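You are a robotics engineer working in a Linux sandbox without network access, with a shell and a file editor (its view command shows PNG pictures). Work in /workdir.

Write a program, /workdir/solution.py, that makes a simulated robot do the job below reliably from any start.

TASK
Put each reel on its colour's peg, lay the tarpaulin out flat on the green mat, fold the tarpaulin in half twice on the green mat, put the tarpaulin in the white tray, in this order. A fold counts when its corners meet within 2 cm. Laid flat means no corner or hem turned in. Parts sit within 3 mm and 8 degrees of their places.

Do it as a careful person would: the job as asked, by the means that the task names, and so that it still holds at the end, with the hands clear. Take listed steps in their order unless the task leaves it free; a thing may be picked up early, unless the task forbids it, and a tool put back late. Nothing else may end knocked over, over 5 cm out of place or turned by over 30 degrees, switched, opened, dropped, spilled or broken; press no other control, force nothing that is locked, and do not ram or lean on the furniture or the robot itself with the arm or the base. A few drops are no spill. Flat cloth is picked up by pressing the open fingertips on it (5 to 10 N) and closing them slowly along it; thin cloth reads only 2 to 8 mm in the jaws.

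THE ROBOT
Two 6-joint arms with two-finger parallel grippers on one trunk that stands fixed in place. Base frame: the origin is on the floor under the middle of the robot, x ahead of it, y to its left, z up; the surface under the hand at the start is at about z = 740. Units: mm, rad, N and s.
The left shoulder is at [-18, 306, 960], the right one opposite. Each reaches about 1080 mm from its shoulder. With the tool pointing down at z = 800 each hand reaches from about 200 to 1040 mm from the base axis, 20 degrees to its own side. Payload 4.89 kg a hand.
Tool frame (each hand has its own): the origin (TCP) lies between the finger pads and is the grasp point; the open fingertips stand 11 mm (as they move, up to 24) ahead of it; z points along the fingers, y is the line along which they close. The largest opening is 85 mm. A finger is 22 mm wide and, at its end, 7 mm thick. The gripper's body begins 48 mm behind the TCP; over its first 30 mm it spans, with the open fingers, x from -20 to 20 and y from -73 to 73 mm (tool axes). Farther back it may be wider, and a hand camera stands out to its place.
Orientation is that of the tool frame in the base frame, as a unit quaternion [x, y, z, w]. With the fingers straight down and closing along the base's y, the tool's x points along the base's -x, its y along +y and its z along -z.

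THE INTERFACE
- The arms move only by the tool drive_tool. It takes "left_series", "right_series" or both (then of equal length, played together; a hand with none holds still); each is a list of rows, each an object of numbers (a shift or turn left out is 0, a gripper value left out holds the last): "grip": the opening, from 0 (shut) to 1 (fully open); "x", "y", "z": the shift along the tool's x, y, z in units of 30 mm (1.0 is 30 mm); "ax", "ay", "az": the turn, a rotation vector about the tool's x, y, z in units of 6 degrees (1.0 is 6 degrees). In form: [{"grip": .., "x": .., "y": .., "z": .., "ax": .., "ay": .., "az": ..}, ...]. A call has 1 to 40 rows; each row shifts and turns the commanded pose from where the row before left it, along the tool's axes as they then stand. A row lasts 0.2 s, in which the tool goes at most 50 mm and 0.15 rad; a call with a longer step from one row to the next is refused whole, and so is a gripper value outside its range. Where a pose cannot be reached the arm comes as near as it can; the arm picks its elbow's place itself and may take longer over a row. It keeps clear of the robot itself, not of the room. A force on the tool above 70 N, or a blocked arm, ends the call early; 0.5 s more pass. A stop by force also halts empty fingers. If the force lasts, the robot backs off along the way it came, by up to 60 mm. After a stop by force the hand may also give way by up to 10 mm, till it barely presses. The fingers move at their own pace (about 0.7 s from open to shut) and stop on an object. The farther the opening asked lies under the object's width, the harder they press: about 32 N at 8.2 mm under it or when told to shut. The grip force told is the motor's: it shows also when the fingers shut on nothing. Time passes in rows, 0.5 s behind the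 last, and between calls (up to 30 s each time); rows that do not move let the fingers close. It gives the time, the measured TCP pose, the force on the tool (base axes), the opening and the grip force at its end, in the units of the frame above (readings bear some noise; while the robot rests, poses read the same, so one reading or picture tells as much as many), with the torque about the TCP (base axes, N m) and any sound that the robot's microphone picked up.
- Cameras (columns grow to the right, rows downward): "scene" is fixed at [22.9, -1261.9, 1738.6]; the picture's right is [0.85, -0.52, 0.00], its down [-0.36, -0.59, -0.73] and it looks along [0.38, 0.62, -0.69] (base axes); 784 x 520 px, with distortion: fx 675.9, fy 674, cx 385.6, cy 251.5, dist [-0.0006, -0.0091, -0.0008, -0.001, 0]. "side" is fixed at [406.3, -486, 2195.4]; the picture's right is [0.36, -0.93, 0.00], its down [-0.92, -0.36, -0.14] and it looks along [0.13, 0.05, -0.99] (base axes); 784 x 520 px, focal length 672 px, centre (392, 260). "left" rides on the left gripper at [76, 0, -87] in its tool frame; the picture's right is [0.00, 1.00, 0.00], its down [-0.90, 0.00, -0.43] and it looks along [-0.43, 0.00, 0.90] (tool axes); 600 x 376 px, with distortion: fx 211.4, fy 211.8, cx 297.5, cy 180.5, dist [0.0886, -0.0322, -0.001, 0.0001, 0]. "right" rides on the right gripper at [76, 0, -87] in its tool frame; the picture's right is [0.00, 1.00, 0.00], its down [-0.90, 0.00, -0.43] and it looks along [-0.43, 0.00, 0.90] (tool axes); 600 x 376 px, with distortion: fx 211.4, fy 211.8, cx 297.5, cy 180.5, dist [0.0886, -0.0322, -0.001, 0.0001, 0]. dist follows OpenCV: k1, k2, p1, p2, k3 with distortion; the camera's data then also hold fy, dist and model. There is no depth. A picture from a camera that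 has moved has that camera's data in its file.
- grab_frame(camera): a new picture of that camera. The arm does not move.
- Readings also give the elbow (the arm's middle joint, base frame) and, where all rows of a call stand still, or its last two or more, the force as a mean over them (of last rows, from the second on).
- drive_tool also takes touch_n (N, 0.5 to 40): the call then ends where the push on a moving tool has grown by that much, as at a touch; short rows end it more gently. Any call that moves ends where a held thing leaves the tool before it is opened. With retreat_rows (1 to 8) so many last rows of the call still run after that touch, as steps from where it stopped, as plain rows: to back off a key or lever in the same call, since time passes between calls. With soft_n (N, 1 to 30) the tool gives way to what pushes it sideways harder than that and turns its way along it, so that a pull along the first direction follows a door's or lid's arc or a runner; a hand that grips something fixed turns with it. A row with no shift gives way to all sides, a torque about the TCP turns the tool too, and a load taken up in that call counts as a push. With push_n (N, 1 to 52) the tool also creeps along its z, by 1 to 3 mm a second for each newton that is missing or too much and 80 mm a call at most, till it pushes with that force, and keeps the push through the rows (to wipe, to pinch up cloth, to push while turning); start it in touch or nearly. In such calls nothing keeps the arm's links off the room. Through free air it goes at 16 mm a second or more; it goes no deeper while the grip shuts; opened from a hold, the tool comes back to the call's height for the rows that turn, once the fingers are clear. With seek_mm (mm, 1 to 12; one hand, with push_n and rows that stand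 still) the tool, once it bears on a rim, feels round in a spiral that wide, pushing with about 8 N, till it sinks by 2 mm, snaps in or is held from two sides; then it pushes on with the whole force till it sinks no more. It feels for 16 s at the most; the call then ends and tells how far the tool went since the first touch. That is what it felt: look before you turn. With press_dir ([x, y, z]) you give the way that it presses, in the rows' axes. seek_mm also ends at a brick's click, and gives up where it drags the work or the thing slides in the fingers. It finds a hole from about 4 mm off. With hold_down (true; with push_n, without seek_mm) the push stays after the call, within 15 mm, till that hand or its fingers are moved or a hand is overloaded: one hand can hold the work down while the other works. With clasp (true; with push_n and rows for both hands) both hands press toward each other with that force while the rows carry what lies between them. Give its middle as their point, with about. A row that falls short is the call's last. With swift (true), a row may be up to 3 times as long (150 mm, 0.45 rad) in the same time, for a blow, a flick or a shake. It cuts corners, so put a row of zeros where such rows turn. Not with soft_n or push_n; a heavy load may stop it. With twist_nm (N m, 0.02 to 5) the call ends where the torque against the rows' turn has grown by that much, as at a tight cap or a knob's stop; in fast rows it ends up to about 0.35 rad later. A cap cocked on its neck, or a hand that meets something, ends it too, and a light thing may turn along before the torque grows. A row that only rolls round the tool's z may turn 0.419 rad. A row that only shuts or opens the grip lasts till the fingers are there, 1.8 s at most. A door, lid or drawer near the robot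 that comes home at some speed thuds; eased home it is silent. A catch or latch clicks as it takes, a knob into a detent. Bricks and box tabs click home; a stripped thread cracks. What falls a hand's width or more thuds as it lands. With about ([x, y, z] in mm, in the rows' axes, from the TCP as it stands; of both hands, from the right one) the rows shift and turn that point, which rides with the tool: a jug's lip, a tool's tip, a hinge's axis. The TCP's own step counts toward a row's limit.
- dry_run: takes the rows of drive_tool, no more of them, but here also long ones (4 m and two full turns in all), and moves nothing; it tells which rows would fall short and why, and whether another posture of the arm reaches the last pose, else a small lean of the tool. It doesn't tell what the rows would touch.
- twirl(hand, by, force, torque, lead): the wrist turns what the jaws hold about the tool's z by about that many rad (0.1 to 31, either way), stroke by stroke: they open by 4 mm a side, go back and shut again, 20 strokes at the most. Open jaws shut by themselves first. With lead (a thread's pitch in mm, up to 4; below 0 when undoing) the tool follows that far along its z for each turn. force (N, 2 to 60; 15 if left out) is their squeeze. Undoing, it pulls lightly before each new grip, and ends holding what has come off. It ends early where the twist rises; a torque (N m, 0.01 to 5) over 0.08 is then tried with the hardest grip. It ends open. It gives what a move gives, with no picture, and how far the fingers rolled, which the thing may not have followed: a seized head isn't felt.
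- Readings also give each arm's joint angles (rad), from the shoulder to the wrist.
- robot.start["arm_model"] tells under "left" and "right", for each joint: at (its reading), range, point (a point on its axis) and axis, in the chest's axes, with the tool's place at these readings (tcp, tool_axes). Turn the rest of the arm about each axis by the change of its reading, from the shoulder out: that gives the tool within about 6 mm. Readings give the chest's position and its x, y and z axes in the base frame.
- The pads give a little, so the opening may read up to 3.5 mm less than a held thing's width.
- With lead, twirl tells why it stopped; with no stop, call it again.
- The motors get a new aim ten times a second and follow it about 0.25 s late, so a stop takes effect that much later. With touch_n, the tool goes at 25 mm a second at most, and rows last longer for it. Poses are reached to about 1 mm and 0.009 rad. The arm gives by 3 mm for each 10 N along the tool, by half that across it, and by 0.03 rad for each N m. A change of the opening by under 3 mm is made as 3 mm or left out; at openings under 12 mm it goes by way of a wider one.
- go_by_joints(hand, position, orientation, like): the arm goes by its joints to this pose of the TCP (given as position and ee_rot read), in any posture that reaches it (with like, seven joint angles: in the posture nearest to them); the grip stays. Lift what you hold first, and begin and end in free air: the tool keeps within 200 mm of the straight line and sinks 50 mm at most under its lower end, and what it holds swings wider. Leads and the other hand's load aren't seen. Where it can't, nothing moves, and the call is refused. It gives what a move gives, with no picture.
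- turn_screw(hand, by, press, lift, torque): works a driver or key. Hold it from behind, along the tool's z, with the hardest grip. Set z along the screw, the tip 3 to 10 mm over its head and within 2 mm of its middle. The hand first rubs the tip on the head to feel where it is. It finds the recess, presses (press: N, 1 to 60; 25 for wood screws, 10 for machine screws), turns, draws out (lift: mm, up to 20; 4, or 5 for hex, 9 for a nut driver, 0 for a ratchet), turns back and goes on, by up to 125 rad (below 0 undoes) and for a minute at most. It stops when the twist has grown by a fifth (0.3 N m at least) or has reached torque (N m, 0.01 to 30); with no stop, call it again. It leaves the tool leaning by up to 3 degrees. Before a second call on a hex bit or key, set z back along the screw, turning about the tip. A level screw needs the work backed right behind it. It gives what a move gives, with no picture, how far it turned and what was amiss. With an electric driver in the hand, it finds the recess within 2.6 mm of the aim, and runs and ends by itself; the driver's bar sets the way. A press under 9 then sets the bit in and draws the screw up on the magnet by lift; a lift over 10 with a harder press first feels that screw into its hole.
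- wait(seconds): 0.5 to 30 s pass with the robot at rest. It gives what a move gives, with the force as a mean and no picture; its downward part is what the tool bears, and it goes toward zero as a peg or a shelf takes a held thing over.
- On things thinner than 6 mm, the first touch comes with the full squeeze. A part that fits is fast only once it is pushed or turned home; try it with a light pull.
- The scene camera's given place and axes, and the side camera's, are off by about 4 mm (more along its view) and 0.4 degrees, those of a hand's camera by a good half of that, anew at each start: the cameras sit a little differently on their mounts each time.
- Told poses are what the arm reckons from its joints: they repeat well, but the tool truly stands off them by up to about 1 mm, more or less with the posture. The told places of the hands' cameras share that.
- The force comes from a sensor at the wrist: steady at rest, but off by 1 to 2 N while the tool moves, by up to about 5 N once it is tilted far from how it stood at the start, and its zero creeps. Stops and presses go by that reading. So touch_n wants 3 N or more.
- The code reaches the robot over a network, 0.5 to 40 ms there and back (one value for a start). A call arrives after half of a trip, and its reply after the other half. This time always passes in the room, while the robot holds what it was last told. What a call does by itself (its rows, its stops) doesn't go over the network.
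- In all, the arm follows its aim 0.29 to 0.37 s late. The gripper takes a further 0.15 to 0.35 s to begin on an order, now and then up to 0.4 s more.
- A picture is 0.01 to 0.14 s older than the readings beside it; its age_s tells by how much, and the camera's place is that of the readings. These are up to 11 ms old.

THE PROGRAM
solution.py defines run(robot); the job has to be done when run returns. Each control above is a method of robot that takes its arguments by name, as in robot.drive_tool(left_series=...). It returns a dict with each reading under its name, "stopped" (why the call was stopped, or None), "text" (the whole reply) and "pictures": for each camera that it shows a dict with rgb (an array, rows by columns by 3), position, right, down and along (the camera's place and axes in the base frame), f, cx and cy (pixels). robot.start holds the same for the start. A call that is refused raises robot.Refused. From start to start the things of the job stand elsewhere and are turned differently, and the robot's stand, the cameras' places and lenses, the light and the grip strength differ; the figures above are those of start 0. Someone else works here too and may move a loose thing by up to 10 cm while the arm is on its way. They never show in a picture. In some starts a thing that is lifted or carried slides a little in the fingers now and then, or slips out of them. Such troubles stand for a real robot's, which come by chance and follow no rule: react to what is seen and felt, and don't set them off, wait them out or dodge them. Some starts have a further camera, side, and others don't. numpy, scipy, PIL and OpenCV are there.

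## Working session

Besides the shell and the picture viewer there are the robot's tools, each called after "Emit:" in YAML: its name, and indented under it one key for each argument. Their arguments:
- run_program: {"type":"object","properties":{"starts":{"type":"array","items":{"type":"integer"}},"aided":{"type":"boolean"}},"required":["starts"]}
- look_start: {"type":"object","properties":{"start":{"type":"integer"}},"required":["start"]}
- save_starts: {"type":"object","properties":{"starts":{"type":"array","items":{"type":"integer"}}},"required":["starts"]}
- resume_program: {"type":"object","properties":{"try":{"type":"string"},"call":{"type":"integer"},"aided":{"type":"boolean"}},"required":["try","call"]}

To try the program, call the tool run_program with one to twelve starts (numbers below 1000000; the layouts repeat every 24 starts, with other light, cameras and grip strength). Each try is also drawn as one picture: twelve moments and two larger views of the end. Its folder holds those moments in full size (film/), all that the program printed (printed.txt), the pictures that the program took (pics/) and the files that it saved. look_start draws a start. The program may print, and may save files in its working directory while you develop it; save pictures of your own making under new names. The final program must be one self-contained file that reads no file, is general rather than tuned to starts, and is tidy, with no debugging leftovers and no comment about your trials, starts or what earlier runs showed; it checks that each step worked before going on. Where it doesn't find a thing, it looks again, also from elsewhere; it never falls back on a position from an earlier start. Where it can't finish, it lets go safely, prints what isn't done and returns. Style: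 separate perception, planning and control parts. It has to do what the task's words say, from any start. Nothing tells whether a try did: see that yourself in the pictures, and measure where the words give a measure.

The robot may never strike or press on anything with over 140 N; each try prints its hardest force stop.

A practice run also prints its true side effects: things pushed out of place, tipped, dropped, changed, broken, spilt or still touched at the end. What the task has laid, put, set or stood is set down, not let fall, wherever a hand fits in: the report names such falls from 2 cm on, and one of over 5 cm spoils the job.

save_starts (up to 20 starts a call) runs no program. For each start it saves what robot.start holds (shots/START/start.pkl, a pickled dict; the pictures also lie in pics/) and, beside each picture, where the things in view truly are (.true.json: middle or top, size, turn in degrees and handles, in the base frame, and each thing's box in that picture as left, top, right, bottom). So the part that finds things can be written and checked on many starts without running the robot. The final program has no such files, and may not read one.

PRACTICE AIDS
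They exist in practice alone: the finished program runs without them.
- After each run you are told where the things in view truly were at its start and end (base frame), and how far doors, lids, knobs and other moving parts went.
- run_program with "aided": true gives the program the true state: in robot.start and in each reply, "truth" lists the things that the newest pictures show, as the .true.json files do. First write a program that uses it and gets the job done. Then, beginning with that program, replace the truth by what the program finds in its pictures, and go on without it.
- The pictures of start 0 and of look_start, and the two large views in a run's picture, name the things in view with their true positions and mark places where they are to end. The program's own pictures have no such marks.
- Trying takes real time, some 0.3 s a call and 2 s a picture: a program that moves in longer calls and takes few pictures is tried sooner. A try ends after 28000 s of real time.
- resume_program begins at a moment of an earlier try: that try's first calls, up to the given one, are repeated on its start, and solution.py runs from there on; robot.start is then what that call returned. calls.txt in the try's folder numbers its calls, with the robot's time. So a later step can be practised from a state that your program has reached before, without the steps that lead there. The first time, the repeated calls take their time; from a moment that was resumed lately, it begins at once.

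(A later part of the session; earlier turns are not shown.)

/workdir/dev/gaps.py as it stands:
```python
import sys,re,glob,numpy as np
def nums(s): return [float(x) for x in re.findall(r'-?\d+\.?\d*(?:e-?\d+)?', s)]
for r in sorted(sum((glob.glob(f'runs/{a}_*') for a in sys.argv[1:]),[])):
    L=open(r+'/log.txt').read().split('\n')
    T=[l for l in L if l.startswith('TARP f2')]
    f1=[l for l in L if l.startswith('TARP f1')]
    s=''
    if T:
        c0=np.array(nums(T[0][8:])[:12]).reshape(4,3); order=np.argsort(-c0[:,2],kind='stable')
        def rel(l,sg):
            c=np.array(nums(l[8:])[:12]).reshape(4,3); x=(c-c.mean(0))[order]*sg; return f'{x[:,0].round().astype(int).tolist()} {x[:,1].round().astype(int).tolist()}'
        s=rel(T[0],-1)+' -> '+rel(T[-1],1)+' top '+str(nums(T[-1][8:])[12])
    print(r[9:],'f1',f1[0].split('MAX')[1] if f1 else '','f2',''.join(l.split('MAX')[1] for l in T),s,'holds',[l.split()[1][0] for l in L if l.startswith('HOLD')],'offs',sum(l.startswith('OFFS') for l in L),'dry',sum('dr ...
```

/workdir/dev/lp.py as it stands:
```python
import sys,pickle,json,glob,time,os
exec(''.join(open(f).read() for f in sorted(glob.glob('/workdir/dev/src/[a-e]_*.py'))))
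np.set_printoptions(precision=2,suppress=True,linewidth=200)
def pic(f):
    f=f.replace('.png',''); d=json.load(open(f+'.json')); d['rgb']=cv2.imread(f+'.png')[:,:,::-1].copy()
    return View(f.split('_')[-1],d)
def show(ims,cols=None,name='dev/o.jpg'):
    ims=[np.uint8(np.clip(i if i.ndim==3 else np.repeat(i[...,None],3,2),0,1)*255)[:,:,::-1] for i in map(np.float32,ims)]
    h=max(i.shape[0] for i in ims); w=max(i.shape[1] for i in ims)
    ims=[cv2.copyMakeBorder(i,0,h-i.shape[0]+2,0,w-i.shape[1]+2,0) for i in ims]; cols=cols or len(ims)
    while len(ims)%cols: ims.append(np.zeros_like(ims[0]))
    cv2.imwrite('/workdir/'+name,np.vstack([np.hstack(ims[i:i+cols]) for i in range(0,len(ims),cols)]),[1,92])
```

View /workdir/dev/o.jpg

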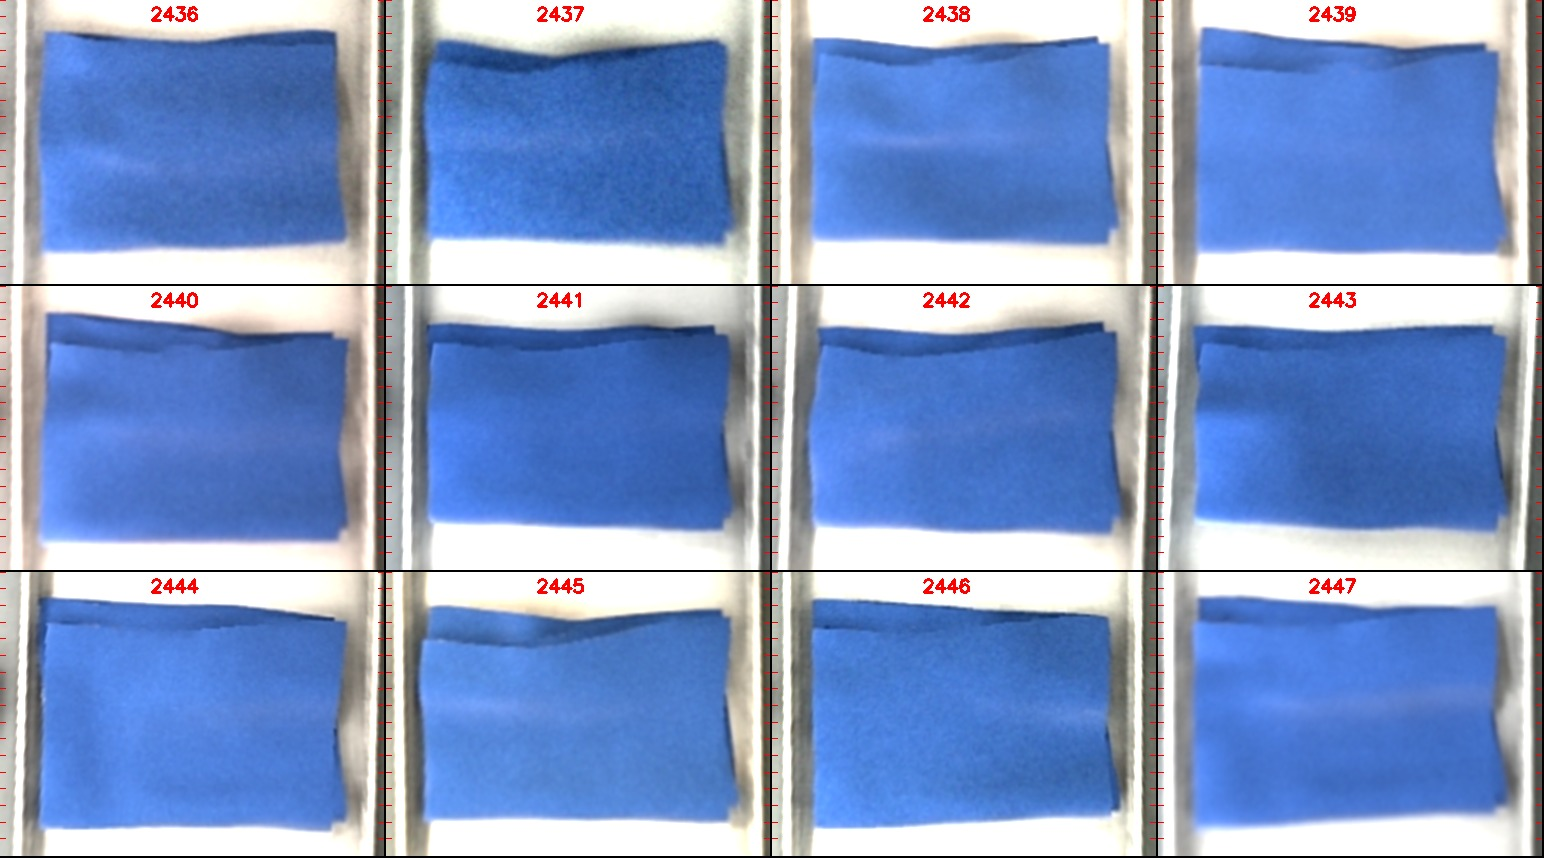

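```bash
cd /workdir && cat dev/v_twist.py dev/v_flap.py dev/v_skew.py; for r in 065 066 067; do for d in runs/${r}_*; do echo -n "$(grep -m1 LAYOUT $d/log.txt | grep -o '{.*}') "; python3 dev/gaps.py $r | grep "${d#*_} " | cut -c1-125; done; done 2>/dev/null | sort
```

```text
import os as _os
def variant(k):
    return {'STOW_MORE': ((7, 6), (7, 0), (10, 10))[int(_os.getcwd().split('start')[1]) % 3]}
def variant(k):
    if k not in (5, 13, 11, 15): return {}
    real = flap
    log('FAKE flap +13')
    return {'flap': lambda *a: real(*a) + 13}
def variant(k):
    v = {'FOLD_SKEW': 0.7, 'FALL_SHORT': (5.0, 2.5)}
    if k == 0:
        real = fold_line
        def shifted(sheet):
            spots, half = real(sheet)
            return [s - 3.75 * heading(math.radians(45)) for s in spots], half
        v['fold_line'] = shifted
    return v
{'STOW_MORE': (10, 10)} start962 f1  12.2 f2  12.1 11.2 16.0 36.5 [2, 2, -6, 2] [6, -1, -1, -5] -> [-1, -1, -9, 10] [10, 2, 1, -12] top 775.0 holds [
{'STOW_MORE': (10, 10)} start965 f1  9.2 f2  12.2 12.2 13.2 16.8 [0, 0, -4, 5] [6, 0, -2, -4] -> [-2, -3, -2, 7] [7, 0, -4, -4] top 764.0 holds ['T',
{'STOW_MORE': (10, 10)} start971 f1  10.5 f2  14.4 14.7 12.8 12.7 [-3, -1, -2, 7] [5, -1, 1, -4] -> [0, 0, -5, 5] [7, -1, -2, -4] top 764.0 holds ['T
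{'STOW_MORE': (10, 10)} start974 f1  8.3 f2  14.2 13.9 19.0 18.1 [0, 1, -4, 4] [7, 2, -2, -6] -> [5, 4, -7, -2] [7, 1, -4, -5] top 765.0 holds ['T', 
{'STOW_MORE': (10, 10)} start977 f1  9.6 f2  18.4 17.7 17.2 18.9 [-4, -2, -1, 8] [7, 3, -3, -6] -> [0, 0, -4, 4] [10, 4, -6, -8] top 764.0 holds ['T'
{'STOW_MORE': (7, 0)} start976 f1  9.2 f2  15.3 15.2 15.8 15.4 [1, 2, -5, 2] [8, 2, -3, -6] -> [0, 0, -6, 4] [8, 1, -3, -6] top 765.0 holds ['T', '
{'STOW_MORE': (7, 0)} start979 f1  10.8 f2  12.4 10.7 11.9 14.2 [0, 0, -3, 3] [6, -3, 1, -5] -> [0, -1, -3, 4] [7, -2, 0, -6] top 768.0 holds ['T',
{'STOW_MORE': (7, 6)} start960 f1  14.0 f2  15.9 16.3 17.9 [-3, 1, 3, -1] [3, 4, -10, 4] -> [4, 2, -12, 5] [0, -4, 4, 1] top 762.0 holds ['T', 'T']
{'STOW_MORE': (7, 6)} start963 f1  13.5 f2  12.4 11.7 11.4 10.0 [-3, 0, -4, 6] [4, -2, 0, -3] -> [1, 0, -1, 0] [5, -2, 1, -3] top 765.0 holds ['T',
{'STOW_MORE': (7, 6)} start966 f1  9.6 f2  9.6 9.1 11.1 12.7 [1, 1, -5, 3] [5, -2, 0, -3] -> [0, 0, -6, 6] [6, -2, 0, -5] top 767.0 holds ['T', 'T'
{'STOW_MORE': (7, 6)} start972 f1  11.0 f2  10.9 11.7 13.1 13.4 [-2, 1, -3, 5] [-4, -1, 5, 0] -> [2, 4, -8, 2] [-3, -2, 4, 0] top 766.0 holds ['T',
{'STOW_MORE': (7, 6)} start975 f1  9.5 f2  11.0 9.9 11.7 20.3 [-1, 0, -3, 3] [5, -1, -1, -4] -> [6, 6, -12, 2] [6, -1, -3, -3] top 763.0 holds ['T'
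{'TWIST': 0.04, 'FALL_SHORT': (5.5, -2.9)} start964 f1  10.5 f2  11.9 11.9 13.1 16.2 [0, 1, -4, 4] [6, 0, 0, -4] -> [-1, -2, -6, 10] [8, -2, -4, -2] top 768.0 holds ['T
{'TWIST': 0.04, 'FALL_SHORT': (5.5, -2.9)} start968 f1  10.6 f2  11.2 11.2 12.0 9.9 [-3, 0, -3, 5] [4, -2, 0, -2] -> [-2, 0, -2, 4] [5, -2, 0, -2] top 764.0 holds ['T',
{'TWIST': 0.06, 'FALL_SHORT': (5.5, -5.6)} start961 f1  8.6 f2  13.6 11.6 14.4 14.6 [0, 0, -4, 4] [6, 1, -2, -6] -> [0, -1, -5, 6] [8, 2, -4, -6] top 772.0 holds ['T', 
{'TWIST': 0.06, 'FALL_SHORT': (5.5, -5.6)} start969 f1  11.9 f2  11.2 10.5 12.4 13.7 [-1, 0, -3, 5] [5, -2, 0, -3] -> [-3, -2, -2, 6] [5, -2, 0, -4] top 765.0 holds ['T
{'TWIST': 0.06} start962 f1  13.5 f2  12.1 14.0 13.1 15.2 [-4, -1, -2, 7] [0, -6, 5, 1] -> [-5, -3, -2, 10] [1, -7, 5, 0] top 768.0 holds ['T
{'TWIST': 0.06} start966 f1  10.2 f2  10.1 10.0 11.2 13.9 [0, 2, -5, 3] [2, -4, 3, -1] -> [-2, 0, -6, 8] [3, -5, 3, -2] top 767.0 holds ['T',
{'TWIST': 0.06} start968 f1  11.4 f2  10.7 10.5 10.6 8.5 [-3, 0, -3, 6] [2, -3, 3, -1] -> [-2, 0, 0, 4] [1, -5, 3, 0] top 764.0 holds ['T', '
{'TWIST': 0.06} start969 f1  13.6 f2  10.8 11.4 12.7 12.2 [-3, 1, -3, 5] [2, -5, 5, -1] -> [-1, 0, -4, 6] [3, -5, 4, -3] top 770.0 holds ['T'
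{'TWIST': 0.06} start970 f1  9.5 f2  8.8 8.4 8.9 14.6 [-2, 0, -2, 4] [2, -4, 3, -2] -> [-3, -3, -4, 10] [4, -4, 2, -2] top 765.0 holds ['T', 
{'TWIST': 0.08, 'FALL_SHORT': (5.5, -8.3)} start962 f1  12.3 f2  17.3 16.3 17.1 17.8 [2, 2, -4, 0] [8, 2, -2, -8] -> [3, 2, -5, 1] [9, 2, -4, -8] top 772.0 holds ['T', 
{'TWIST': 0.08, 'FALL_SHORT': (5.5, -8.3)} start966 f1  8.8 f2  14.7 14.9 16.3 16.3 [1, 1, -4, 3] [8, 1, -2, -6] -> [0, -1, -4, 6] [8, 0, -2, -6] top 766.0 holds ['T', 
{'TWIST': 0.11, 'FALL_SHORT': (5.5, -12.3)} start963 f1  11.4 f2  20.0 20.0 21.8 21.6 [-1, 1, -5, 4] [10, 5, -5, -9] -> [1, 1, -7, 4] [12, 5, -8, -9] top 763.0 holds ['T
{'TWIST': 0.11, 'FALL_SHORT': (5.5, -12.3)} start967 f1  8.3 f2  19.3 18.3 19.7 22.6 [1, 1, -4, 3] [10, 4, -5, -9] -> [4, 2, -5, -1] [12, 5, -7, -10] top 766.0 holds ['T
{'TWIST': 0.14} start961 f1  9.2 f2  8.6 8.3 9.2 16.0 [1, 0, -3, 1] [2, -4, 4, -2] -> [2, -2, -4, 6] [2, -6, 2, 1] top 777.0 holds ['T', 'T']
{'TWIST': 0.14} start964 f1  10.5 f2  9.4 10.4 9.7 13.3 [-2, -1, -3, 5] [2, -5, 4, 0] -> [0, 0, -4, 4] [3, -5, 3, -2] top 772.0 holds ['T', '
{'TWIST': 0.14} start967 f1  8.8 f2  9.6 10.0 10.4 12.4 [1, 1, -4, 3] [1, -4, 4, -1] -> [1, 0, -6, 6] [3, -4, 2, -1] top 770.0 holds ['T', 'T
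{'TWIST': 0.14} start973 f1  13.2 f2  9.2 9.5 10.4 14.6 [-2, 1, -3, 5] [2, -4, 4, 0] -> [-4, -2, -4, 10] [2, -5, 3, -1] top 767.0 holds ['T',
{'TWIST': 0.1} start963 f1  13.5 f2  11.4 12.1 12.2 12.2 [-4, 0, -3, 6] [2, -4, 4, 0] -> [-2, -1, -4, 8] [3, -5, 2, 0] top 771.0 holds ['T',
{'TWIST': 0.1} start965 f1  9.1 f2  9.9 11.2 10.7 15.9 [-1, 0, -2, 4] [3, -1, 1, -4] -> [-3, -2, -4, 9] [5, -1, 0, -5] top 767.0 holds ['T',
{'TWIST': 0.1} start975 f1  9.9 f2  8.3 7.9 8.6 13.3 [1, 1, -3, 2] [2, -4, 3, 0] -> [4, 4, 2, -8] [2, -4, 2, 0] top 764.0 holds ['T', 'T'] o
```

```bash
cd /workdir && cat dev/gaps.py; cat dev/xlib.py; cat dev/callno.py; cat dev/ends.py
```

```text
import sys,re,glob,numpy as np
def nums(s): return [float(x) for x in re.findall(r'-?\d+\.?\d*(?:e-?\d+)?', s)]
for r in sorted(sum((glob.glob(f'runs/{a}_*') for a in sys.argv[1:]),[])):
    L=open(r+'/log.txt').read().split('\n')
    T=[l for l in L if l.startswith('TARP f2')]
    f1=[l for l in L if l.startswith('TARP f1')]
    s=''
    if T:
        c0=np.array(nums(T[0][8:])[:12]).reshape(4,3); order=np.argsort(-c0[:,2],kind='stable')
        def rel(l,sg):
            c=np.array(nums(l[8:])[:12]).reshape(4,3); x=(c-c.mean(0))[order]*sg; return f'{x[:,0].round().astype(int).tolist()} {x[:,1].round().astype(int).tolist()}'
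        s=rel(T[0],-1)+' -> '+rel(T[-1],1)+' top '+str(nums(T[-1][8:])[12])
    print(r[9:],'f1',f1[0].split('MAX')[1] if f1 else '','f2',''.join(l.split('MAX')[1] for l in T),s,'holds',[l.split()[1][0] for l in L if l.startswith('HOLD')],'offs',sum(l.startswith('OFFS') for l in L),'dry',sum('dry' in l for l in L),[l[6:50] for l in L if l.startswith(('PRINT','CRASH')) and 'reel' not in l])

# ---- resume helpers
import re as _re, os as _os, json as _json
def _nums(s): return [float(x) for x in _re.findall(r'-?\d+\.?\d*(?:e-?\d+)?', s)]
def run(robot):
    n = int(_os.path.basename(_os.getcwd())[:3]); k = int(_os.getcwd().split('start')[1])
    P = dict(DEFAULTS); P.update(PARAMS.get(n, {})); globals()['P'] = P
    log('LAYOUT', k % 24, PARAMS.get(n, {}), _time.strftime('%H:%M:%S'))
    R = _Robot(robot)
    job = Job(R)
    start = _pk.load(open(f'/workdir/shots/{k % 24}/start.pkl', 'rb'))
    for l in open(f'/workdir/runs/{PARENT}_start{k}/log.txt'):
        if l.startswith('CALIB') and 'None' not in l: job.rig.mounts[l.split()[1]] = np.array(_nums(l[:l.index('{')]))
        if l.startswith('SURVEY'):
            x = _nums(l); mat = Rect(x[:2], math.radians(x[2]), MAT_SIZE)
            job.space = job.rig.space = Workspace(start, mat, mat.at(0, x[5] - 100))
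            job.tray = Tray(Rect(x[11:13], math.radians(x[13]), TRAY_SIZE), Rect(x[6:8], math.radians(x[8]), BAY_SIZE))
        if l.startswith('SHEET 1') and job.sheet is None:
            x = _nums(l); c = np.array([[x[11 + 2 * i], x[12 + 2 * i], 0] for i in range(4)])
            job.sheet = Sheet(Rect(x[1:3], math.radians(x[3]), x[4:6]), c, c)
    job.hands = job.space.hands_near(job.space.mat.centre)
    job.folds_done = 1; job.open_side = job.sheet and -job.sheet.rect.u; job.lower_shift = 10 * job.space.mat.u; globals().update(P)
    try: experiment(job)
    except Exception: log('CRASH', _tb.format_exc()); _print('CRASH')
    log('END', _time.strftime('%H:%M:%S'), R.clock)
def snap(job, tag, cams=('scene',)):
    for c in cams: job.rig.view(c)
    _tarp(job.rig.robot, tag)
def true_corners(job):
    return np.array([at_height(c, 0) for c in job.rig.robot.thing('tarpaulin')['own_corners']], float)
import sys,re
for run in sys.argv[1:]:
    L=open(f'{run}/log.txt').read().split('\n')
    hs=[i for i,l in enumerate(L) if l.startswith('HOLD True')]
    if len(hs)<2: continue
    i=max(j for j in range(hs[-1]) if L[j].startswith('SHEET 2'))
    t=next(re.search(r' t([\d.]+)',L[j])[1] for j in range(i,0,-1) if re.match(r'\s+#\d+ t',L[j]))
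    C=[l.split() for l in open(f'{run}/calls.txt')]
    n=next(int(c[0]) for c in C if abs(float(c[1])-float(t))<0.06)
    k=max(j for j in range(hs[-1]+1))
    t2=next(re.search(r' t([\d.]+)',L[j])[1] for j in range(hs[-1],0,-1) if re.match(r'\s+#\d+ t',L[j]))
    n2=next(int(c[0]) for c in C if abs(float(c[1])-float(t2))<0.06)
    print(run,'at edge',n,'holding',n2,[l[l.index('MAX'):] for l in L if l.startswith('TARP f2')])
exec(open('/workdir/dev/lp.py').read())
run=sys.argv[1]; ims=[]
for d in sorted(glob.glob(f'runs/{run}_start*')):
    f=sorted(glob.glob(d+'/pics/*.png'))[-1]
    v=pic(f)
    # centre: blue blob
    c=v.position+v.along*((752-v.position[2])/v.along[2]) if hasattr(v,'along') else v.position
    t=TopView(v,Rect(np.array(v.position[:2]),0,(700,700)),752,2.0)
    b=t.blobs(t.mask('blue'),5000)
    r=cv2.minAreaRect(np.float32(b[0].outline[:,:2]))
    ang=np.radians(r[2]); 
    if r[1][0]>r[1][1]: ang+=np.pi/2
    ang=(ang+np.pi/2)%np.pi-np.pi/2
    t=TopView(v,Rect(np.array(r[0]),ang,(170,230)),752,0.6)
    im=t.rgb/np.percentile(t.rgb[t.mask('blue')].max(-1),95)*0.95
    im=np.float32(np.clip(im,0,1)).copy()
    for k in range(0,170,10): im[int(k/.6),:6]=(1,0,0); im[int(k/.6),-6:]=(1,0,0)
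    cv2.putText(im,d.split('start')[-1],(150,20),0,.6,(1,0,0),2)
    ims.append(im)
show(ims,4)
```

Emit:
run_program:
  starts: [2448,2449,2450,2451,2452,2453,2454,2455,2456,2457,2458,2459]

```text
start 2448: the program ran to its end; ended at 294 s after 159 calls; force stops 0; side effects: none; picture: runs/078_start2448/film.png
truly, at the start (base frame, mm): red strap reel middle [610.0, -623.0, 755.0], turned -151.0 degrees; yellow strap reel middle [541.0, -532.0, 755.0], turned -167.0 degrees; green strap reel middle [606.0, -323.0, 755.0], turned -153.0 degrees; black strap reel middle [485.0, -445.0, 755.0], turned 73.0 degrees; tarpaulin middle [882.0, -227.0, 741.0], its own corners [[1109.0, -261.0, 745.0], [856.0, -9.0, 743.0], [664.0, -189.0, 745.0], [917.0, -445.0, 741.0]], 100% lying open; green mat top [636.0, -438.0, 742.0], turned -135.0 degrees; white tray top [430.0, -706.0, 745.0], turned -135.0 degrees; white tray middle [403.0, -679.0, 758.0], turned -135.0 degrees; spare servo middle [232.0, -733.0, 750.0], turned -127.0 degrees
truly, at the end (base frame, mm): red strap reel middle [366.0, -538.0, 758.0], turned -151.0 degrees; yellow strap reel middle [332.0, -573.0, 758.0], turned -167.0 degrees; green strap reel middle [296.0, -608.0, 758.0], turned -152.0 degrees; black strap reel middle [262.0, -642.0, 758.0], turned 73.0 degrees; tarpaulin middle [432.0, -716.0, 749.0], its own corners [[536.0, -759.0, 746.0], [520.0, -755.0, 746.0], [525.0, -767.0, 754.0], [525.0, -769.0, 750.0]], 28% lying open; green mat top [636.0, -438.0, 742.0], turned -135.0 degrees; white tray top [430.0, -706.0, 745.0], turned -135.0 degrees; white tray middle [403.0, -679.0, 758.0], turned -135.0 degrees; bearing packet middle [308.0, -810.0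, 749.0], turned -141.0 degrees; spare servo middle [232.0, -733.0, 750.0], turned -127.0 degrees; spares box left side middle [231.0, -849.0, 741.0], turned to -0.0 degrees (shut 90.0, open 0.0); spares box left front ear middle [168.0, -786.0, 741.0], turned to -0.0 degrees (shut 90.0, open 0.0); spares box left back ear middle [293.0, -912.0, 741.0], turned to 0.0 degrees (shut 90.0, open 0.0); spares box left lid wing middle [350.0, -982.0, 741.0], turned to 0.0 degrees (shut 90.0, open 0.0)
truly, parts that move: spares box left front ear turns from 90 (shut) to 0 (open) degrees: -0 at the start, -0 to -0 on the way, -0 at the end; spares box left side turns from 90 (shut) to 0 (open) degrees: -0 at the start, -0 to -0 on the way, -0 at the end; spares box left back ear turns from 90 (shut) to 0 (open) degrees: 0 at the start, 0 to 0 on the way, 0 at the end; spares box inner wall turns from 90 (shut) to 0 (open) degrees: -0 at the start, -0 to -0 on the way, -0 at the end; spares box wall top turns from 90 (shut) to 0 (open) degrees: -0 at the start, -0 to -0 on the way, -0 at the end; spares box front wall turns from 90 (shut) to 0 (open) degrees: -0 at the start, -0 to -0 on the way, -0 at the end; spares box left lid wing turns from 90 (shut) to 0 (open) degrees: 0 at the start, 0 to 0 on the way, 0 at the end; spares box back wall turns from 90 (shut) to 0 (open) degrees: -0 at the start, -0 to -0 on the way, -0 at the end
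Done.

start 2449: the program ran to its end; ended at 348 s after 180 calls; force stops 0; side effects: none; picture: runs/078_start2449/film.png
truly, at the start (base frame, mm): red strap reel middle [747.0, 151.0, 755.0], turned 56.0 degrees; yellow strap reel middle [865.0, 43.0, 755.0], turned 118.0 degrees; green strap reel middle [790.0, 273.0, 755.0], turned -120.0 degrees; black strap reel middle [780.0, 67.0, 755.0], turned -90.0 degrees; tarpaulin middle [736.0, 522.0, 741.0], its own corners [[909.0, 647.0, 710.0], [563.0, 647.0, 757.0], [560.0, 387.0, 742.0], [919.0, 401.0, 743.0]], 98% lying open; green mat top [760.0, 190.0, 742.0], turned -90.0 degrees; white tray top [803.0, -145.0, 745.0], turned -90.0 degrees; white tray middle [765.0, -145.0, 758.0], turned -90.0 degrees; spare servo middle [682.0, -305.0, 750.0], turned -82.0 degrees; bearing packet middle [790.0, -305.0, 749.0], turned -96.0 degrees; spares box left front ear middle [675.0, -387.0, 741.0], turned to -0.0 degrees (shut 90.0, open 0.0); spares box left side middle [764.0, -387.0, 741.0], turned to -0.0 degrees (shut 90.0, open 0.0)
truly, at the end (base frame, mm): red strap reel middle [640.0, -71.0, 758.0], turned 44.0 degrees; yellow strap reel middle [640.0, -120.0, 758.0], turned 118.0 degrees; green strap reel middle [640.0, -169.0, 758.0], turned -120.0 degrees; black strap reel middle [640.0, -218.0, 758.0], turned -90.0 degrees; tarpaulin middle [804.0, -144.0, 752.0], its own corners [[748.0, -53.0, 752.0], [749.0, -61.0, 750.0], [748.0, -60.0, 748.0], [755.0, -64.0, 746.0]], 25% lying open; green mat top [760.0, 190.0, 742.0], turned -90.0 degrees; white tray top [803.0, -145.0, 745.0], turned -90.0 degrees; spare servo middle [682.0, -305.0, 750.0], turned -82.0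 degrees; spares box left front ear middle [675.0, -387.0, 741.0], turned to -0.0 degrees (shut 90.0, open 0.0); spares box inner wall middle [616.0, -500.0, 741.0], turned to -0.0 degrees (shut 90.0, open 0.0); spares box wall top middle [645.0, -500.0, 741.0], turned to -0.0 degrees (shut 90.0, open 0.0); spares box front wall middle [675.0, -500.0, 741.0], turned to -0.0 degrees (shut 90.0, open 0.0); spares box left side middle [764.0, -387.0, 741.0], turned to -0.0 degrees (shut 90.0, open 0.0); bearing packet middle [790.0, -305.0, 749.0], turned -96.0 degrees
truly, parts that move: spares box left front ear turns from 90 (shut) to 0 (open) degrees: -0 at the start, -0 to -0 on the way, -0 at the end; spares box left side turns from 90 (shut) to 0 (open) degrees: -0 at the start, -0 to -0 on the way, -0 at the end; spares box inner wall turns from 90 (shut) to 0 (open) degrees: -0 at the start, -0 to -0 on the way, -0 at the end; spares box wall top turns from 90 (shut) to 0 (open) degrees: -0 at the start, -0 to -0 on the way, -0 at the end; spares box front wall turns from 90 (shut) to 0 (open) degrees: -0 at the start, -0 to -0 on the way, -0 at the end; spares box left back ear turns from 90 (shut) to 0 (open) degrees: 0 at the start, 0 to 0 on the way, 0 at the end; spares box left lid wing turns from 90 (shut) to 0 (open) degrees: 0 at the start, 0 to 0 on the way, 0 at the end; spares box back wall turns from 90 (shut) to 0 (open) degrees: -0 at the start, -0 to -0 on the way, -0 at the end
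The red reel: stopped in row 3 (left hand): the held thing left the tool; the commanded pose is now the measured one.
Done.

start 2450: the program ran to its end; ended at 321 s after 171 calls; force stops 0; side effects: none; picture: runs/078_start2450/film.png
truly, at the start (base frame, mm): red strap reel middle [742.0, 225.0, 755.0], turned -7.0 degrees; yellow strap reel middle [786.0, 170.0, 755.0], turned -126.0 degrees; green strap reel middle [670.0, 137.0, 755.0], turned -120.0 degrees; black strap reel middle [819.0, 83.0, 755.0], turned 10.0 degrees; tarpaulin middle [671.0, 569.0, 741.0], its own corners [[862.0, 699.0, 742.0], [511.0, 699.0, 743.0], [483.0, 449.0, 741.0], [843.0, 431.0, 743.0]], 100% lying open; green mat top [710.0, 240.0, 742.0], turned -90.0 degrees; white tray top [753.0, -95.0, 745.0], turned -90.0 degrees; white tray middle [715.0, -95.0, 758.0], turned -90.0 degrees; spare servo middle [632.0, -255.0, 750.0], turned -82.0 degrees; bearing packet middle [740.0, -255.0, 749.0], turned -96.0 degrees; spares box left front ear middle [625.0, -337.0, 741.0], turned to -0.0 degrees (shut 90.0, open 0.0); spares box left side middle [714.0, -337.0, 741.0], turned to -0.0 degrees (shut 90.0, open 0.0)
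truly, at the end (base frame, mm): red strap reel middle [589.0, -22.0, 758.0], turned -8.0 degrees; yellow strap reel middle [590.0, -71.0, 758.0], turned -127.0 degrees; green strap reel middle [589.0, -119.0, 758.0], turned -120.0 degrees; black strap reel middle [590.0, -169.0, 758.0], turned 10.0 degrees; tarpaulin middle [753.0, -95.0, 753.0], its own corners [[691.0, -7.0, 748.0], [693.0, -15.0, 748.0], [689.0, -14.0, 746.0], [704.0, -17.0, 746.0]], 24% lying open; green mat top [710.0, 240.0, 742.0], turned -90.0 degrees; white tray top [753.0, -95.0, 745.0], turned -90.0 degrees; spare servo middle [632.0, -255.0, 750.0], turned -82.0 degrees; spares box left front ear middle [625.0, -337.0, 741.0], turned to -0.0 degrees (shut 90.0, open 0.0); spares box inner wall middle [566.0, -450.0, 741.0], turned to -0.0 degrees (shut 90.0, open 0.0); spares box wall top middle [595.0, -450.0, 741.0], turned to -0.0 degrees (shut 90.0, open 0.0); spares box front wall middle [625.0, -450.0, 741.0], turned to -0.0 degrees (shut 90.0, open 0.0); spares box left side middle [714.0, -337.0, 741.0], turned to -0.0 degrees (shut 90.0, open 0.0); bearing packet middle [740.0, -255.0, 749.0], turned -96.0 degrees; white tray middle [715.0, -95.0, 758.0], turned -90.0 degrees
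truly, parts that move: spares box left front ear turns from 90 (shut) to 0 (open) degrees: -0 at the start, -0 to -0 on the way, -0 at the end; spares box left side turns from 90 (shut) to 0 (open) degrees: -0 at the start, -0 to -0 on the way, -0 at the end; spares box inner wall turns from 90 (shut) to 0 (open) degrees: -0 at the start, -0 to -0 on the way, -0 at the end; spares box wall top turns from 90 (shut) to 0 (open) degrees: -0 at the start, -0 to -0 on the way, -0 at the end; spares box front wall turns from 90 (shut) to 0 (open) degrees: -0 at the start, -0 to -0 on the way, -0 at the end; spares box left back ear turns from 90 (shut) to 0 (open) degrees: 0 at the start, 0 to 0 on the way, 0 at the end; spares box left lid wing turns from 90 (shut) to 0 (open) degrees: 0 at the start, 0 to 0 on the way, 0 at the end; spares box right front ear turns from 90 (shut) to 0 (open) degrees: -0 at the start, -0 to -0 on the way, -0 at the end
Done.

start 2451: the program ran to its end; ended at 346 s after 179 calls; force stops 0; side effects: none; picture: runs/078_start2451/film.png
truly, at the start (base frame, mm): red strap reel middle [677.0, 112.0, 755.0], turned 63.0 degrees; yellow strap reel middle [624.0, 169.0, 755.0], turned -133.0 degrees; green strap reel middle [589.0, 241.0, 755.0], turned 76.0 degrees; black strap reel middle [775.0, 117.0, 755.0], turned 178.0 degrees; tarpaulin middle [675.0, 570.0, 742.0], its own corners [[857.0, 699.0, 756.0], [510.0, 697.0, 743.0], [494.0, 439.0, 742.0], [854.0, 441.0, 744.0]], 100% lying open; green mat top [710.0, 240.0, 742.0], turned -90.0 degrees; white tray top [753.0, -95.0, 745.0], turned -90.0 degrees; white tray middle [715.0, -95.0, 758.0], turned -90.0 degrees; spare servo middle [632.0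, -255.0, 750.0], turned -82.0 degrees; bearing packet middle [740.0, -255.0, 749.0], turned -96.0 degrees
truly, at the end (base frame, mm): red strap reel middle [590.0, -22.0, 758.0], turned 63.0 degrees; yellow strap reel middle [590.0, -71.0, 758.0], turned -133.0 degrees; green strap reel middle [590.0, -119.0, 758.0], turned 76.0 degrees; black strap reel middle [591.0, -168.0, 758.0], turned 178.0 degrees; tarpaulin middle [756.0, -93.0, 752.0], its own corners [[695.0, -4.0, 749.0], [698.0, -10.0, 748.0], [693.0, -12.0, 746.0], [707.0, -14.0, 746.0]], 25% lying open; green mat top [710.0, 240.0, 742.0], turned -90.0 degrees; white tray top [753.0, -95.0, 745.0], turned -90.0 degrees; spare servo middle [632.0, -255.0, 750.0], turned -82.0 degrees; spares box left front ear middle [625.0, -337.0, 741.0], turned to -0.0 degrees (shut 90.0, open 0.0); spares box inner wall middle [566.0, -450.0, 741.0], turned to -0.0 degrees (shut 90.0, open 0.0); spares box wall top middle [595.0, -450.0, 741.0], turned to -0.0 degrees (shut 90.0, open 0.0); spares box front wall middle [625.0, -450.0, 741.0], turned to -0.0 degrees (shut 90.0, open 0.0); spares box left side middle [714.0, -337.0, 741.0], turned to -0.0 degrees (shut 90.0, open 0.0); bearing packet middle [740.0, -255.0, 749.0], turned -96.0 degrees; white tray middle [715.0, -95.0, 758.0], turned -90.0 degrees
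truly, parts that move: spares box left front ear turns from 90 (shut) to 0 (open) degrees: -0 at the start, -0 to -0 on the way, -0 at the end; spares box left side turns from 90 (shut) to 0 (open) degrees: -0 at the start, -0 to -0 on the way, -0 at the end; spares box inner wall turns from 90 (shut) to 0 (open) degrees: -0 at the start, -0 to -0 on the way, -0 at the end; spares box wall top turns from 90 (shut) to 0 (open) degrees: -0 at the start, -0 to -0 on the way, -0 at the end; spares box front wall turns from 90 (shut) to 0 (open) degrees: -0 at the start, -0 to -0 on the way, -0 at the end; spares box left back ear turns from 90 (shut) to 0 (open) degrees: 0 at the start, 0 to 0 on the way, 0 at the end; spares box left lid wing turns from 90 (shut) to 0 (open) degrees: 0 at the start, 0 to 0 on the way, 0 at the end; spares box right front ear turns from 90 (shut) to 0 (open) degrees: -0 at the start, -0 to -0 on the way, -0 at the end
Done.

start 2452: the program ran to its end; ended at 334 s after 171 calls; force stops 0; side effects: none; picture: runs/078_start2452/film.png
truly, at the start (base frame, mm): red strap reel middle [800.0, 205.0, 755.0], turned 14.0 degrees; yellow strap reel middle [726.0, 212.0, 755.0], turned -153.0 degrees; green strap reel middle [841.0, 105.0, 755.0], turned 78.0 degrees; black strap reel middle [631.0, 281.0, 755.0], turned 128.0 degrees; tarpaulin middle [714.0, 602.0, 741.0], its own corners [[901.0, 741.0, 738.0], [541.0, 741.0, 739.0], [532.0, 471.0, 744.0], [893.0, 472.0, 743.0]], 100% lying open; green mat top [710.0, 290.0, 742.0], turned -90.0 degrees; white tray top [753.0, -45.0, 745.0], turned -90.0 degrees; white tray middle [715.0, -45.0, 758.0], turned -90.0 degrees; spare servo middle [632.0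, -205.0, 750.0], turned -82.0 degrees; bearing packet middle [740.0, -205.0, 749.0], turned -96.0 degrees; spares box left front ear middle [625.0, -287.0, 741.0], turned to -0.0 degrees (shut 90.0, open 0.0); spares box left side middle [714.0, -287.0, 741.0], turned to -0.0 degrees (shut 90.0, open 0.0); spares box left back ear middle [802.0, -287.0, 741.0], turned to 0.0 degrees (shut 90.0, open 0.0); spares box wall top middle [595.0, -400.0, 741.0], turned to -0.0 degrees (shut 90.0, open 0.0); spares box front wall middle [625.0, -400.0, 741.0], turned to -0.0 degrees (shut 90.0, open 0.0); spares box inner wall middle [566.0, -400.0, 741.0], turned to -0.0 degrees (shut 90.0, open 0.0)
truly, at the end (base frame, mm): red strap reel middle [591.0, 28.0, 758.0], turned 15.0 degrees; yellow strap reel middle [591.0, -20.0, 758.0], turned 177.0 degrees; green strap reel middle [591.0, -70.0, 758.0], turned 78.0 degrees; black strap reel middle [591.0, -119.0, 758.0], turned 128.0 degrees; tarpaulin middle [749.0, -43.0, 753.0], its own corners [[693.0, 48.0, 760.0], [692.0, 40.0, 759.0], [690.0, 45.0, 757.0], [687.0, 39.0, 752.0]], 26% lying open; green mat top [710.0, 290.0, 742.0], turned -90.0 degrees; white tray top [753.0, -45.0, 745.0], turned -90.0 degrees; spare servo middle [632.0, -205.0, 750.0], turned -82.0 degrees; spares box left front ear middle [625.0, -287.0, 741.0], turned to -0.0 degrees (shut 90.0, open 0.0); spares box inner wall middle [566.0, -400.0, 741.0], turned to -0.0 degrees (shut 90.0, open 0.0); spares box wall top middle [595.0, -400.0, 741.0], turned to -0.0 degrees (shut 90.0, open 0.0); spares box front wall middle [625.0, -400.0, 741.0], turned to -0.0 degrees (shut 90.0, open 0.0); spares box left side middle [714.0, -287.0,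 741.0], turned to -0.0 degrees (shut 90.0, open 0.0); bearing packet middle [740.0, -205.0, 749.0], turned -96.0 degrees; spares box middle [714.0, -400.0, 741.0], turned -90.0 degrees
truly, parts that move: spares box left front ear turns from 90 (shut) to 0 (open) degrees: -0 at the start, -0 to -0 on the way, -0 at the end; spares box left side turns from 90 (shut) to 0 (open) degrees: -0 at the start, -0 to -0 on the way, -0 at the end; spares box left back ear turns from 90 (shut) to 0 (open) degrees: 0 at the start, 0 to 0 on the way, 0 at the end; spares box wall top turns from 90 (shut) to 0 (open) degrees: -0 at the start, -0 to -0 on the way, -0 at the end; spares box front wall turns from 90 (shut) to 0 (open) degrees: -0 at the start, -0 to -0 on the way, -0 at the end; spares box inner wall turns from 90 (shut) to 0 (open) degrees: -0 at the start, -0 to -0 on the way, -0 at the end; spares box left lid wing turns from 90 (shut) to 0 (open) degrees: 0 at the start, 0 to 0 on the way, 0 at the end; spares box back wall turns from 90 (shut) to 0 (open) degrees: -0 at the start, -0 to -0 on the way, -0 at the end
Done.

start 2453: the program ran to its end; ended at 337 s after 180 calls; force stops 0; side effects: none; picture: runs/078_start2453/film.png
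truly, at the start (base frame, mm): red strap reel middle [605.0, 229.0, 755.0], turned 138.0 degrees; yellow strap reel middle [571.0, 157.0, 755.0], turned -148.0 degrees; green strap reel middle [695.0, 210.0, 755.0], turned -138.0 degrees; black strap reel middle [743.0, 138.0, 755.0], turned 52.0 degrees; tarpaulin middle [664.0, 613.0, 741.0], its own corners [[843.0, 749.0, 758.0], [490.0, 748.0, 739.0], [485.0, 478.0, 744.0], [846.0, 488.0, 742.0]], 100% lying open; green mat top [660.0, 290.0, 742.0], turned -90.0 degrees; white tray top [703.0, -45.0, 745.0], turned -90.0 degrees; white tray middle [665.0, -45.0, 758.0], turned -90.0 degrees; spare servo middle [582.0, -205.0, 750.0], turned -82.0 degrees
truly, at the end (base frame, mm): red strap reel middle [540.0, 28.0, 758.0], turned 136.0 degrees; yellow strap reel middle [541.0, -21.0, 758.0], turned -148.0 degrees; green strap reel middle [540.0, -69.0, 758.0], turned -137.0 degrees; black strap reel middle [539.0, -118.0, 758.0], turned 52.0 degrees; tarpaulin middle [702.0, -47.0, 749.0], its own corners [[639.0, 44.0, 751.0], [638.0, 39.0, 749.0], [631.0, 37.0, 748.0], [640.0, 34.0, 746.0]], 26% lying open; green mat top [660.0, 290.0, 742.0], turned -90.0 degrees; white tray top [703.0, -45.0, 745.0], turned -90.0 degrees; spares box left front ear middle [575.0, -287.0, 741.0], turned to -0.0 degrees (shut 90.0, open 0.0); spare servo middle [582.0, -205.0, 750.0], turned -82.0 degrees; spares box inner wall middle [516.0, -400.0, 741.0], turned to -0.0 degrees (shut 90.0, open 0.0); spares box wall top middle [545.0, -400.0, 741.0], turned to -0.0 degrees (shut 90.0, open 0.0); spares box front wall middle [575.0, -400.0, 741.0], turned to -0.0 degrees (shut 90.0, open 0.0); spares box left side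 middle [664.0, -287.0, 741.0], turned to -0.0 degrees (shut 90.0, open 0.0); bearing packet middle [690.0, -205.0, 749.0], turned -96.0 degrees; spares box middle [664.0, -400.0, 741.0], turned -90.0 degrees; spares box right front ear middle [575.0, -513.0, 741.0], turned to -0.0 degrees (shut 90.0, open 0.0)
truly, parts that move: spares box left front ear turns from 90 (shut) to 0 (open) degrees: -0 at the start, -0 to -0 on the way, -0 at the end; spares box left side turns from 90 (shut) to 0 (open) degrees: -0 at the start, -0 to -0 on the way, -0 at the end; spares box inner wall turns from 90 (shut) to 0 (open) degrees: -0 at the start, -0 to -0 on the way, -0 at the end; spares box wall top turns from 90 (shut) to 0 (open) degrees: -0 at the start, -0 to -0 on the way, -0 at the end; spares box front wall turns from 90 (shut) to 0 (open) degrees: -0 at the start, -0 to -0 on the way, -0 at the end; spares box left back ear turns from 90 (shut) to 0 (open) degrees: 0 at the start, 0 to 0 on the way, 0 at the end; spares box left lid wing turns from 90 (shut) to 0 (open) degrees: 0 at the start, 0 to 0 on the way, 0 at the end; spares box right front ear turns from 90 (shut) to 0 (open) degrees: -0 at the start, -0 to -0 on the way, -0 at the end
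Done.

start 2454: the program ran to its end; ended at 330 s after 170 calls; force stops 0; side effects: none; picture: runs/078_start2454/film.png
truly, at the start (base frame, mm): red strap reel middle [785.0, 91.0, 755.0], turned -55.0 degrees; yellow strap reel middle [732.0, 235.0, 755.0], turned -132.0 degrees; green strap reel middle [707.0, 154.0, 755.0], turned -127.0 degrees; black strap reel middle [874.0, 143.0, 755.0], turned -52.0 degrees; tarpaulin middle [765.0, 554.0, 741.0], its own corners [[952.0, 693.0, 736.0], [592.0, 693.0, 737.0], [583.0, 423.0, 744.0], [944.0, 424.0, 743.0]], 100% lying open; green mat top [760.0, 240.0, 742.0], turned -90.0 degrees; white tray top [803.0, -95.0, 745.0], turned -90.0 degrees; white tray middle [765.0, -95.0, 758.0], turned -90.0 degrees; spare servo middle [682.0, -255.0, 750.0], turned -82.0 degrees; spares box left front ear middle [675.0, -337.0, 741.0], turned to -0.0 degrees (shut 90.0, open 0.0); bearing packet middle [790.0, -255.0, 749.0], turned -96.0 degrees; spares box left side middle [764.0, -337.0, 741.0], turned to -0.0 degrees (shut 90.0, open 0.0)
truly, at the end (base frame, mm): red strap reel middle [640.0, -22.0, 758.0], turned -54.0 degrees; yellow strap reel middle [640.0, -71.0, 758.0], turned -132.0 degrees; green strap reel middle [640.0, -119.0, 758.0], turned -128.0 degrees; black strap reel middle [640.0, -169.0, 758.0], turned -52.0 degrees; tarpaulin middle [803.0, -94.0, 753.0], its own corners [[749.0, -4.0, 752.0], [748.0, -12.0, 751.0], [747.0, -8.0, 748.0], [754.0, -13.0, 746.0]], 24% lying open; green mat top [760.0, 240.0, 742.0], turned -90.0 degrees; white tray top [803.0, -95.0, 745.0], turned -90.0 degrees; spare servo middle [682.0, -255.0, 750.0], turned -82.0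 degrees; spares box left front ear middle [675.0, -337.0, 741.0], turned to -0.0 degrees (shut 90.0, open 0.0); spares box inner wall middle [616.0, -450.0, 741.0], turned to -0.0 degrees (shut 90.0, open 0.0); spares box wall top middle [645.0, -450.0, 741.0], turned to -0.0 degrees (shut 90.0, open 0.0); spares box front wall middle [675.0, -450.0, 741.0], turned to -0.0 degrees (shut 90.0, open 0.0); spares box left side middle [764.0, -337.0, 741.0], turned to -0.0 degrees (shut 90.0, open 0.0)
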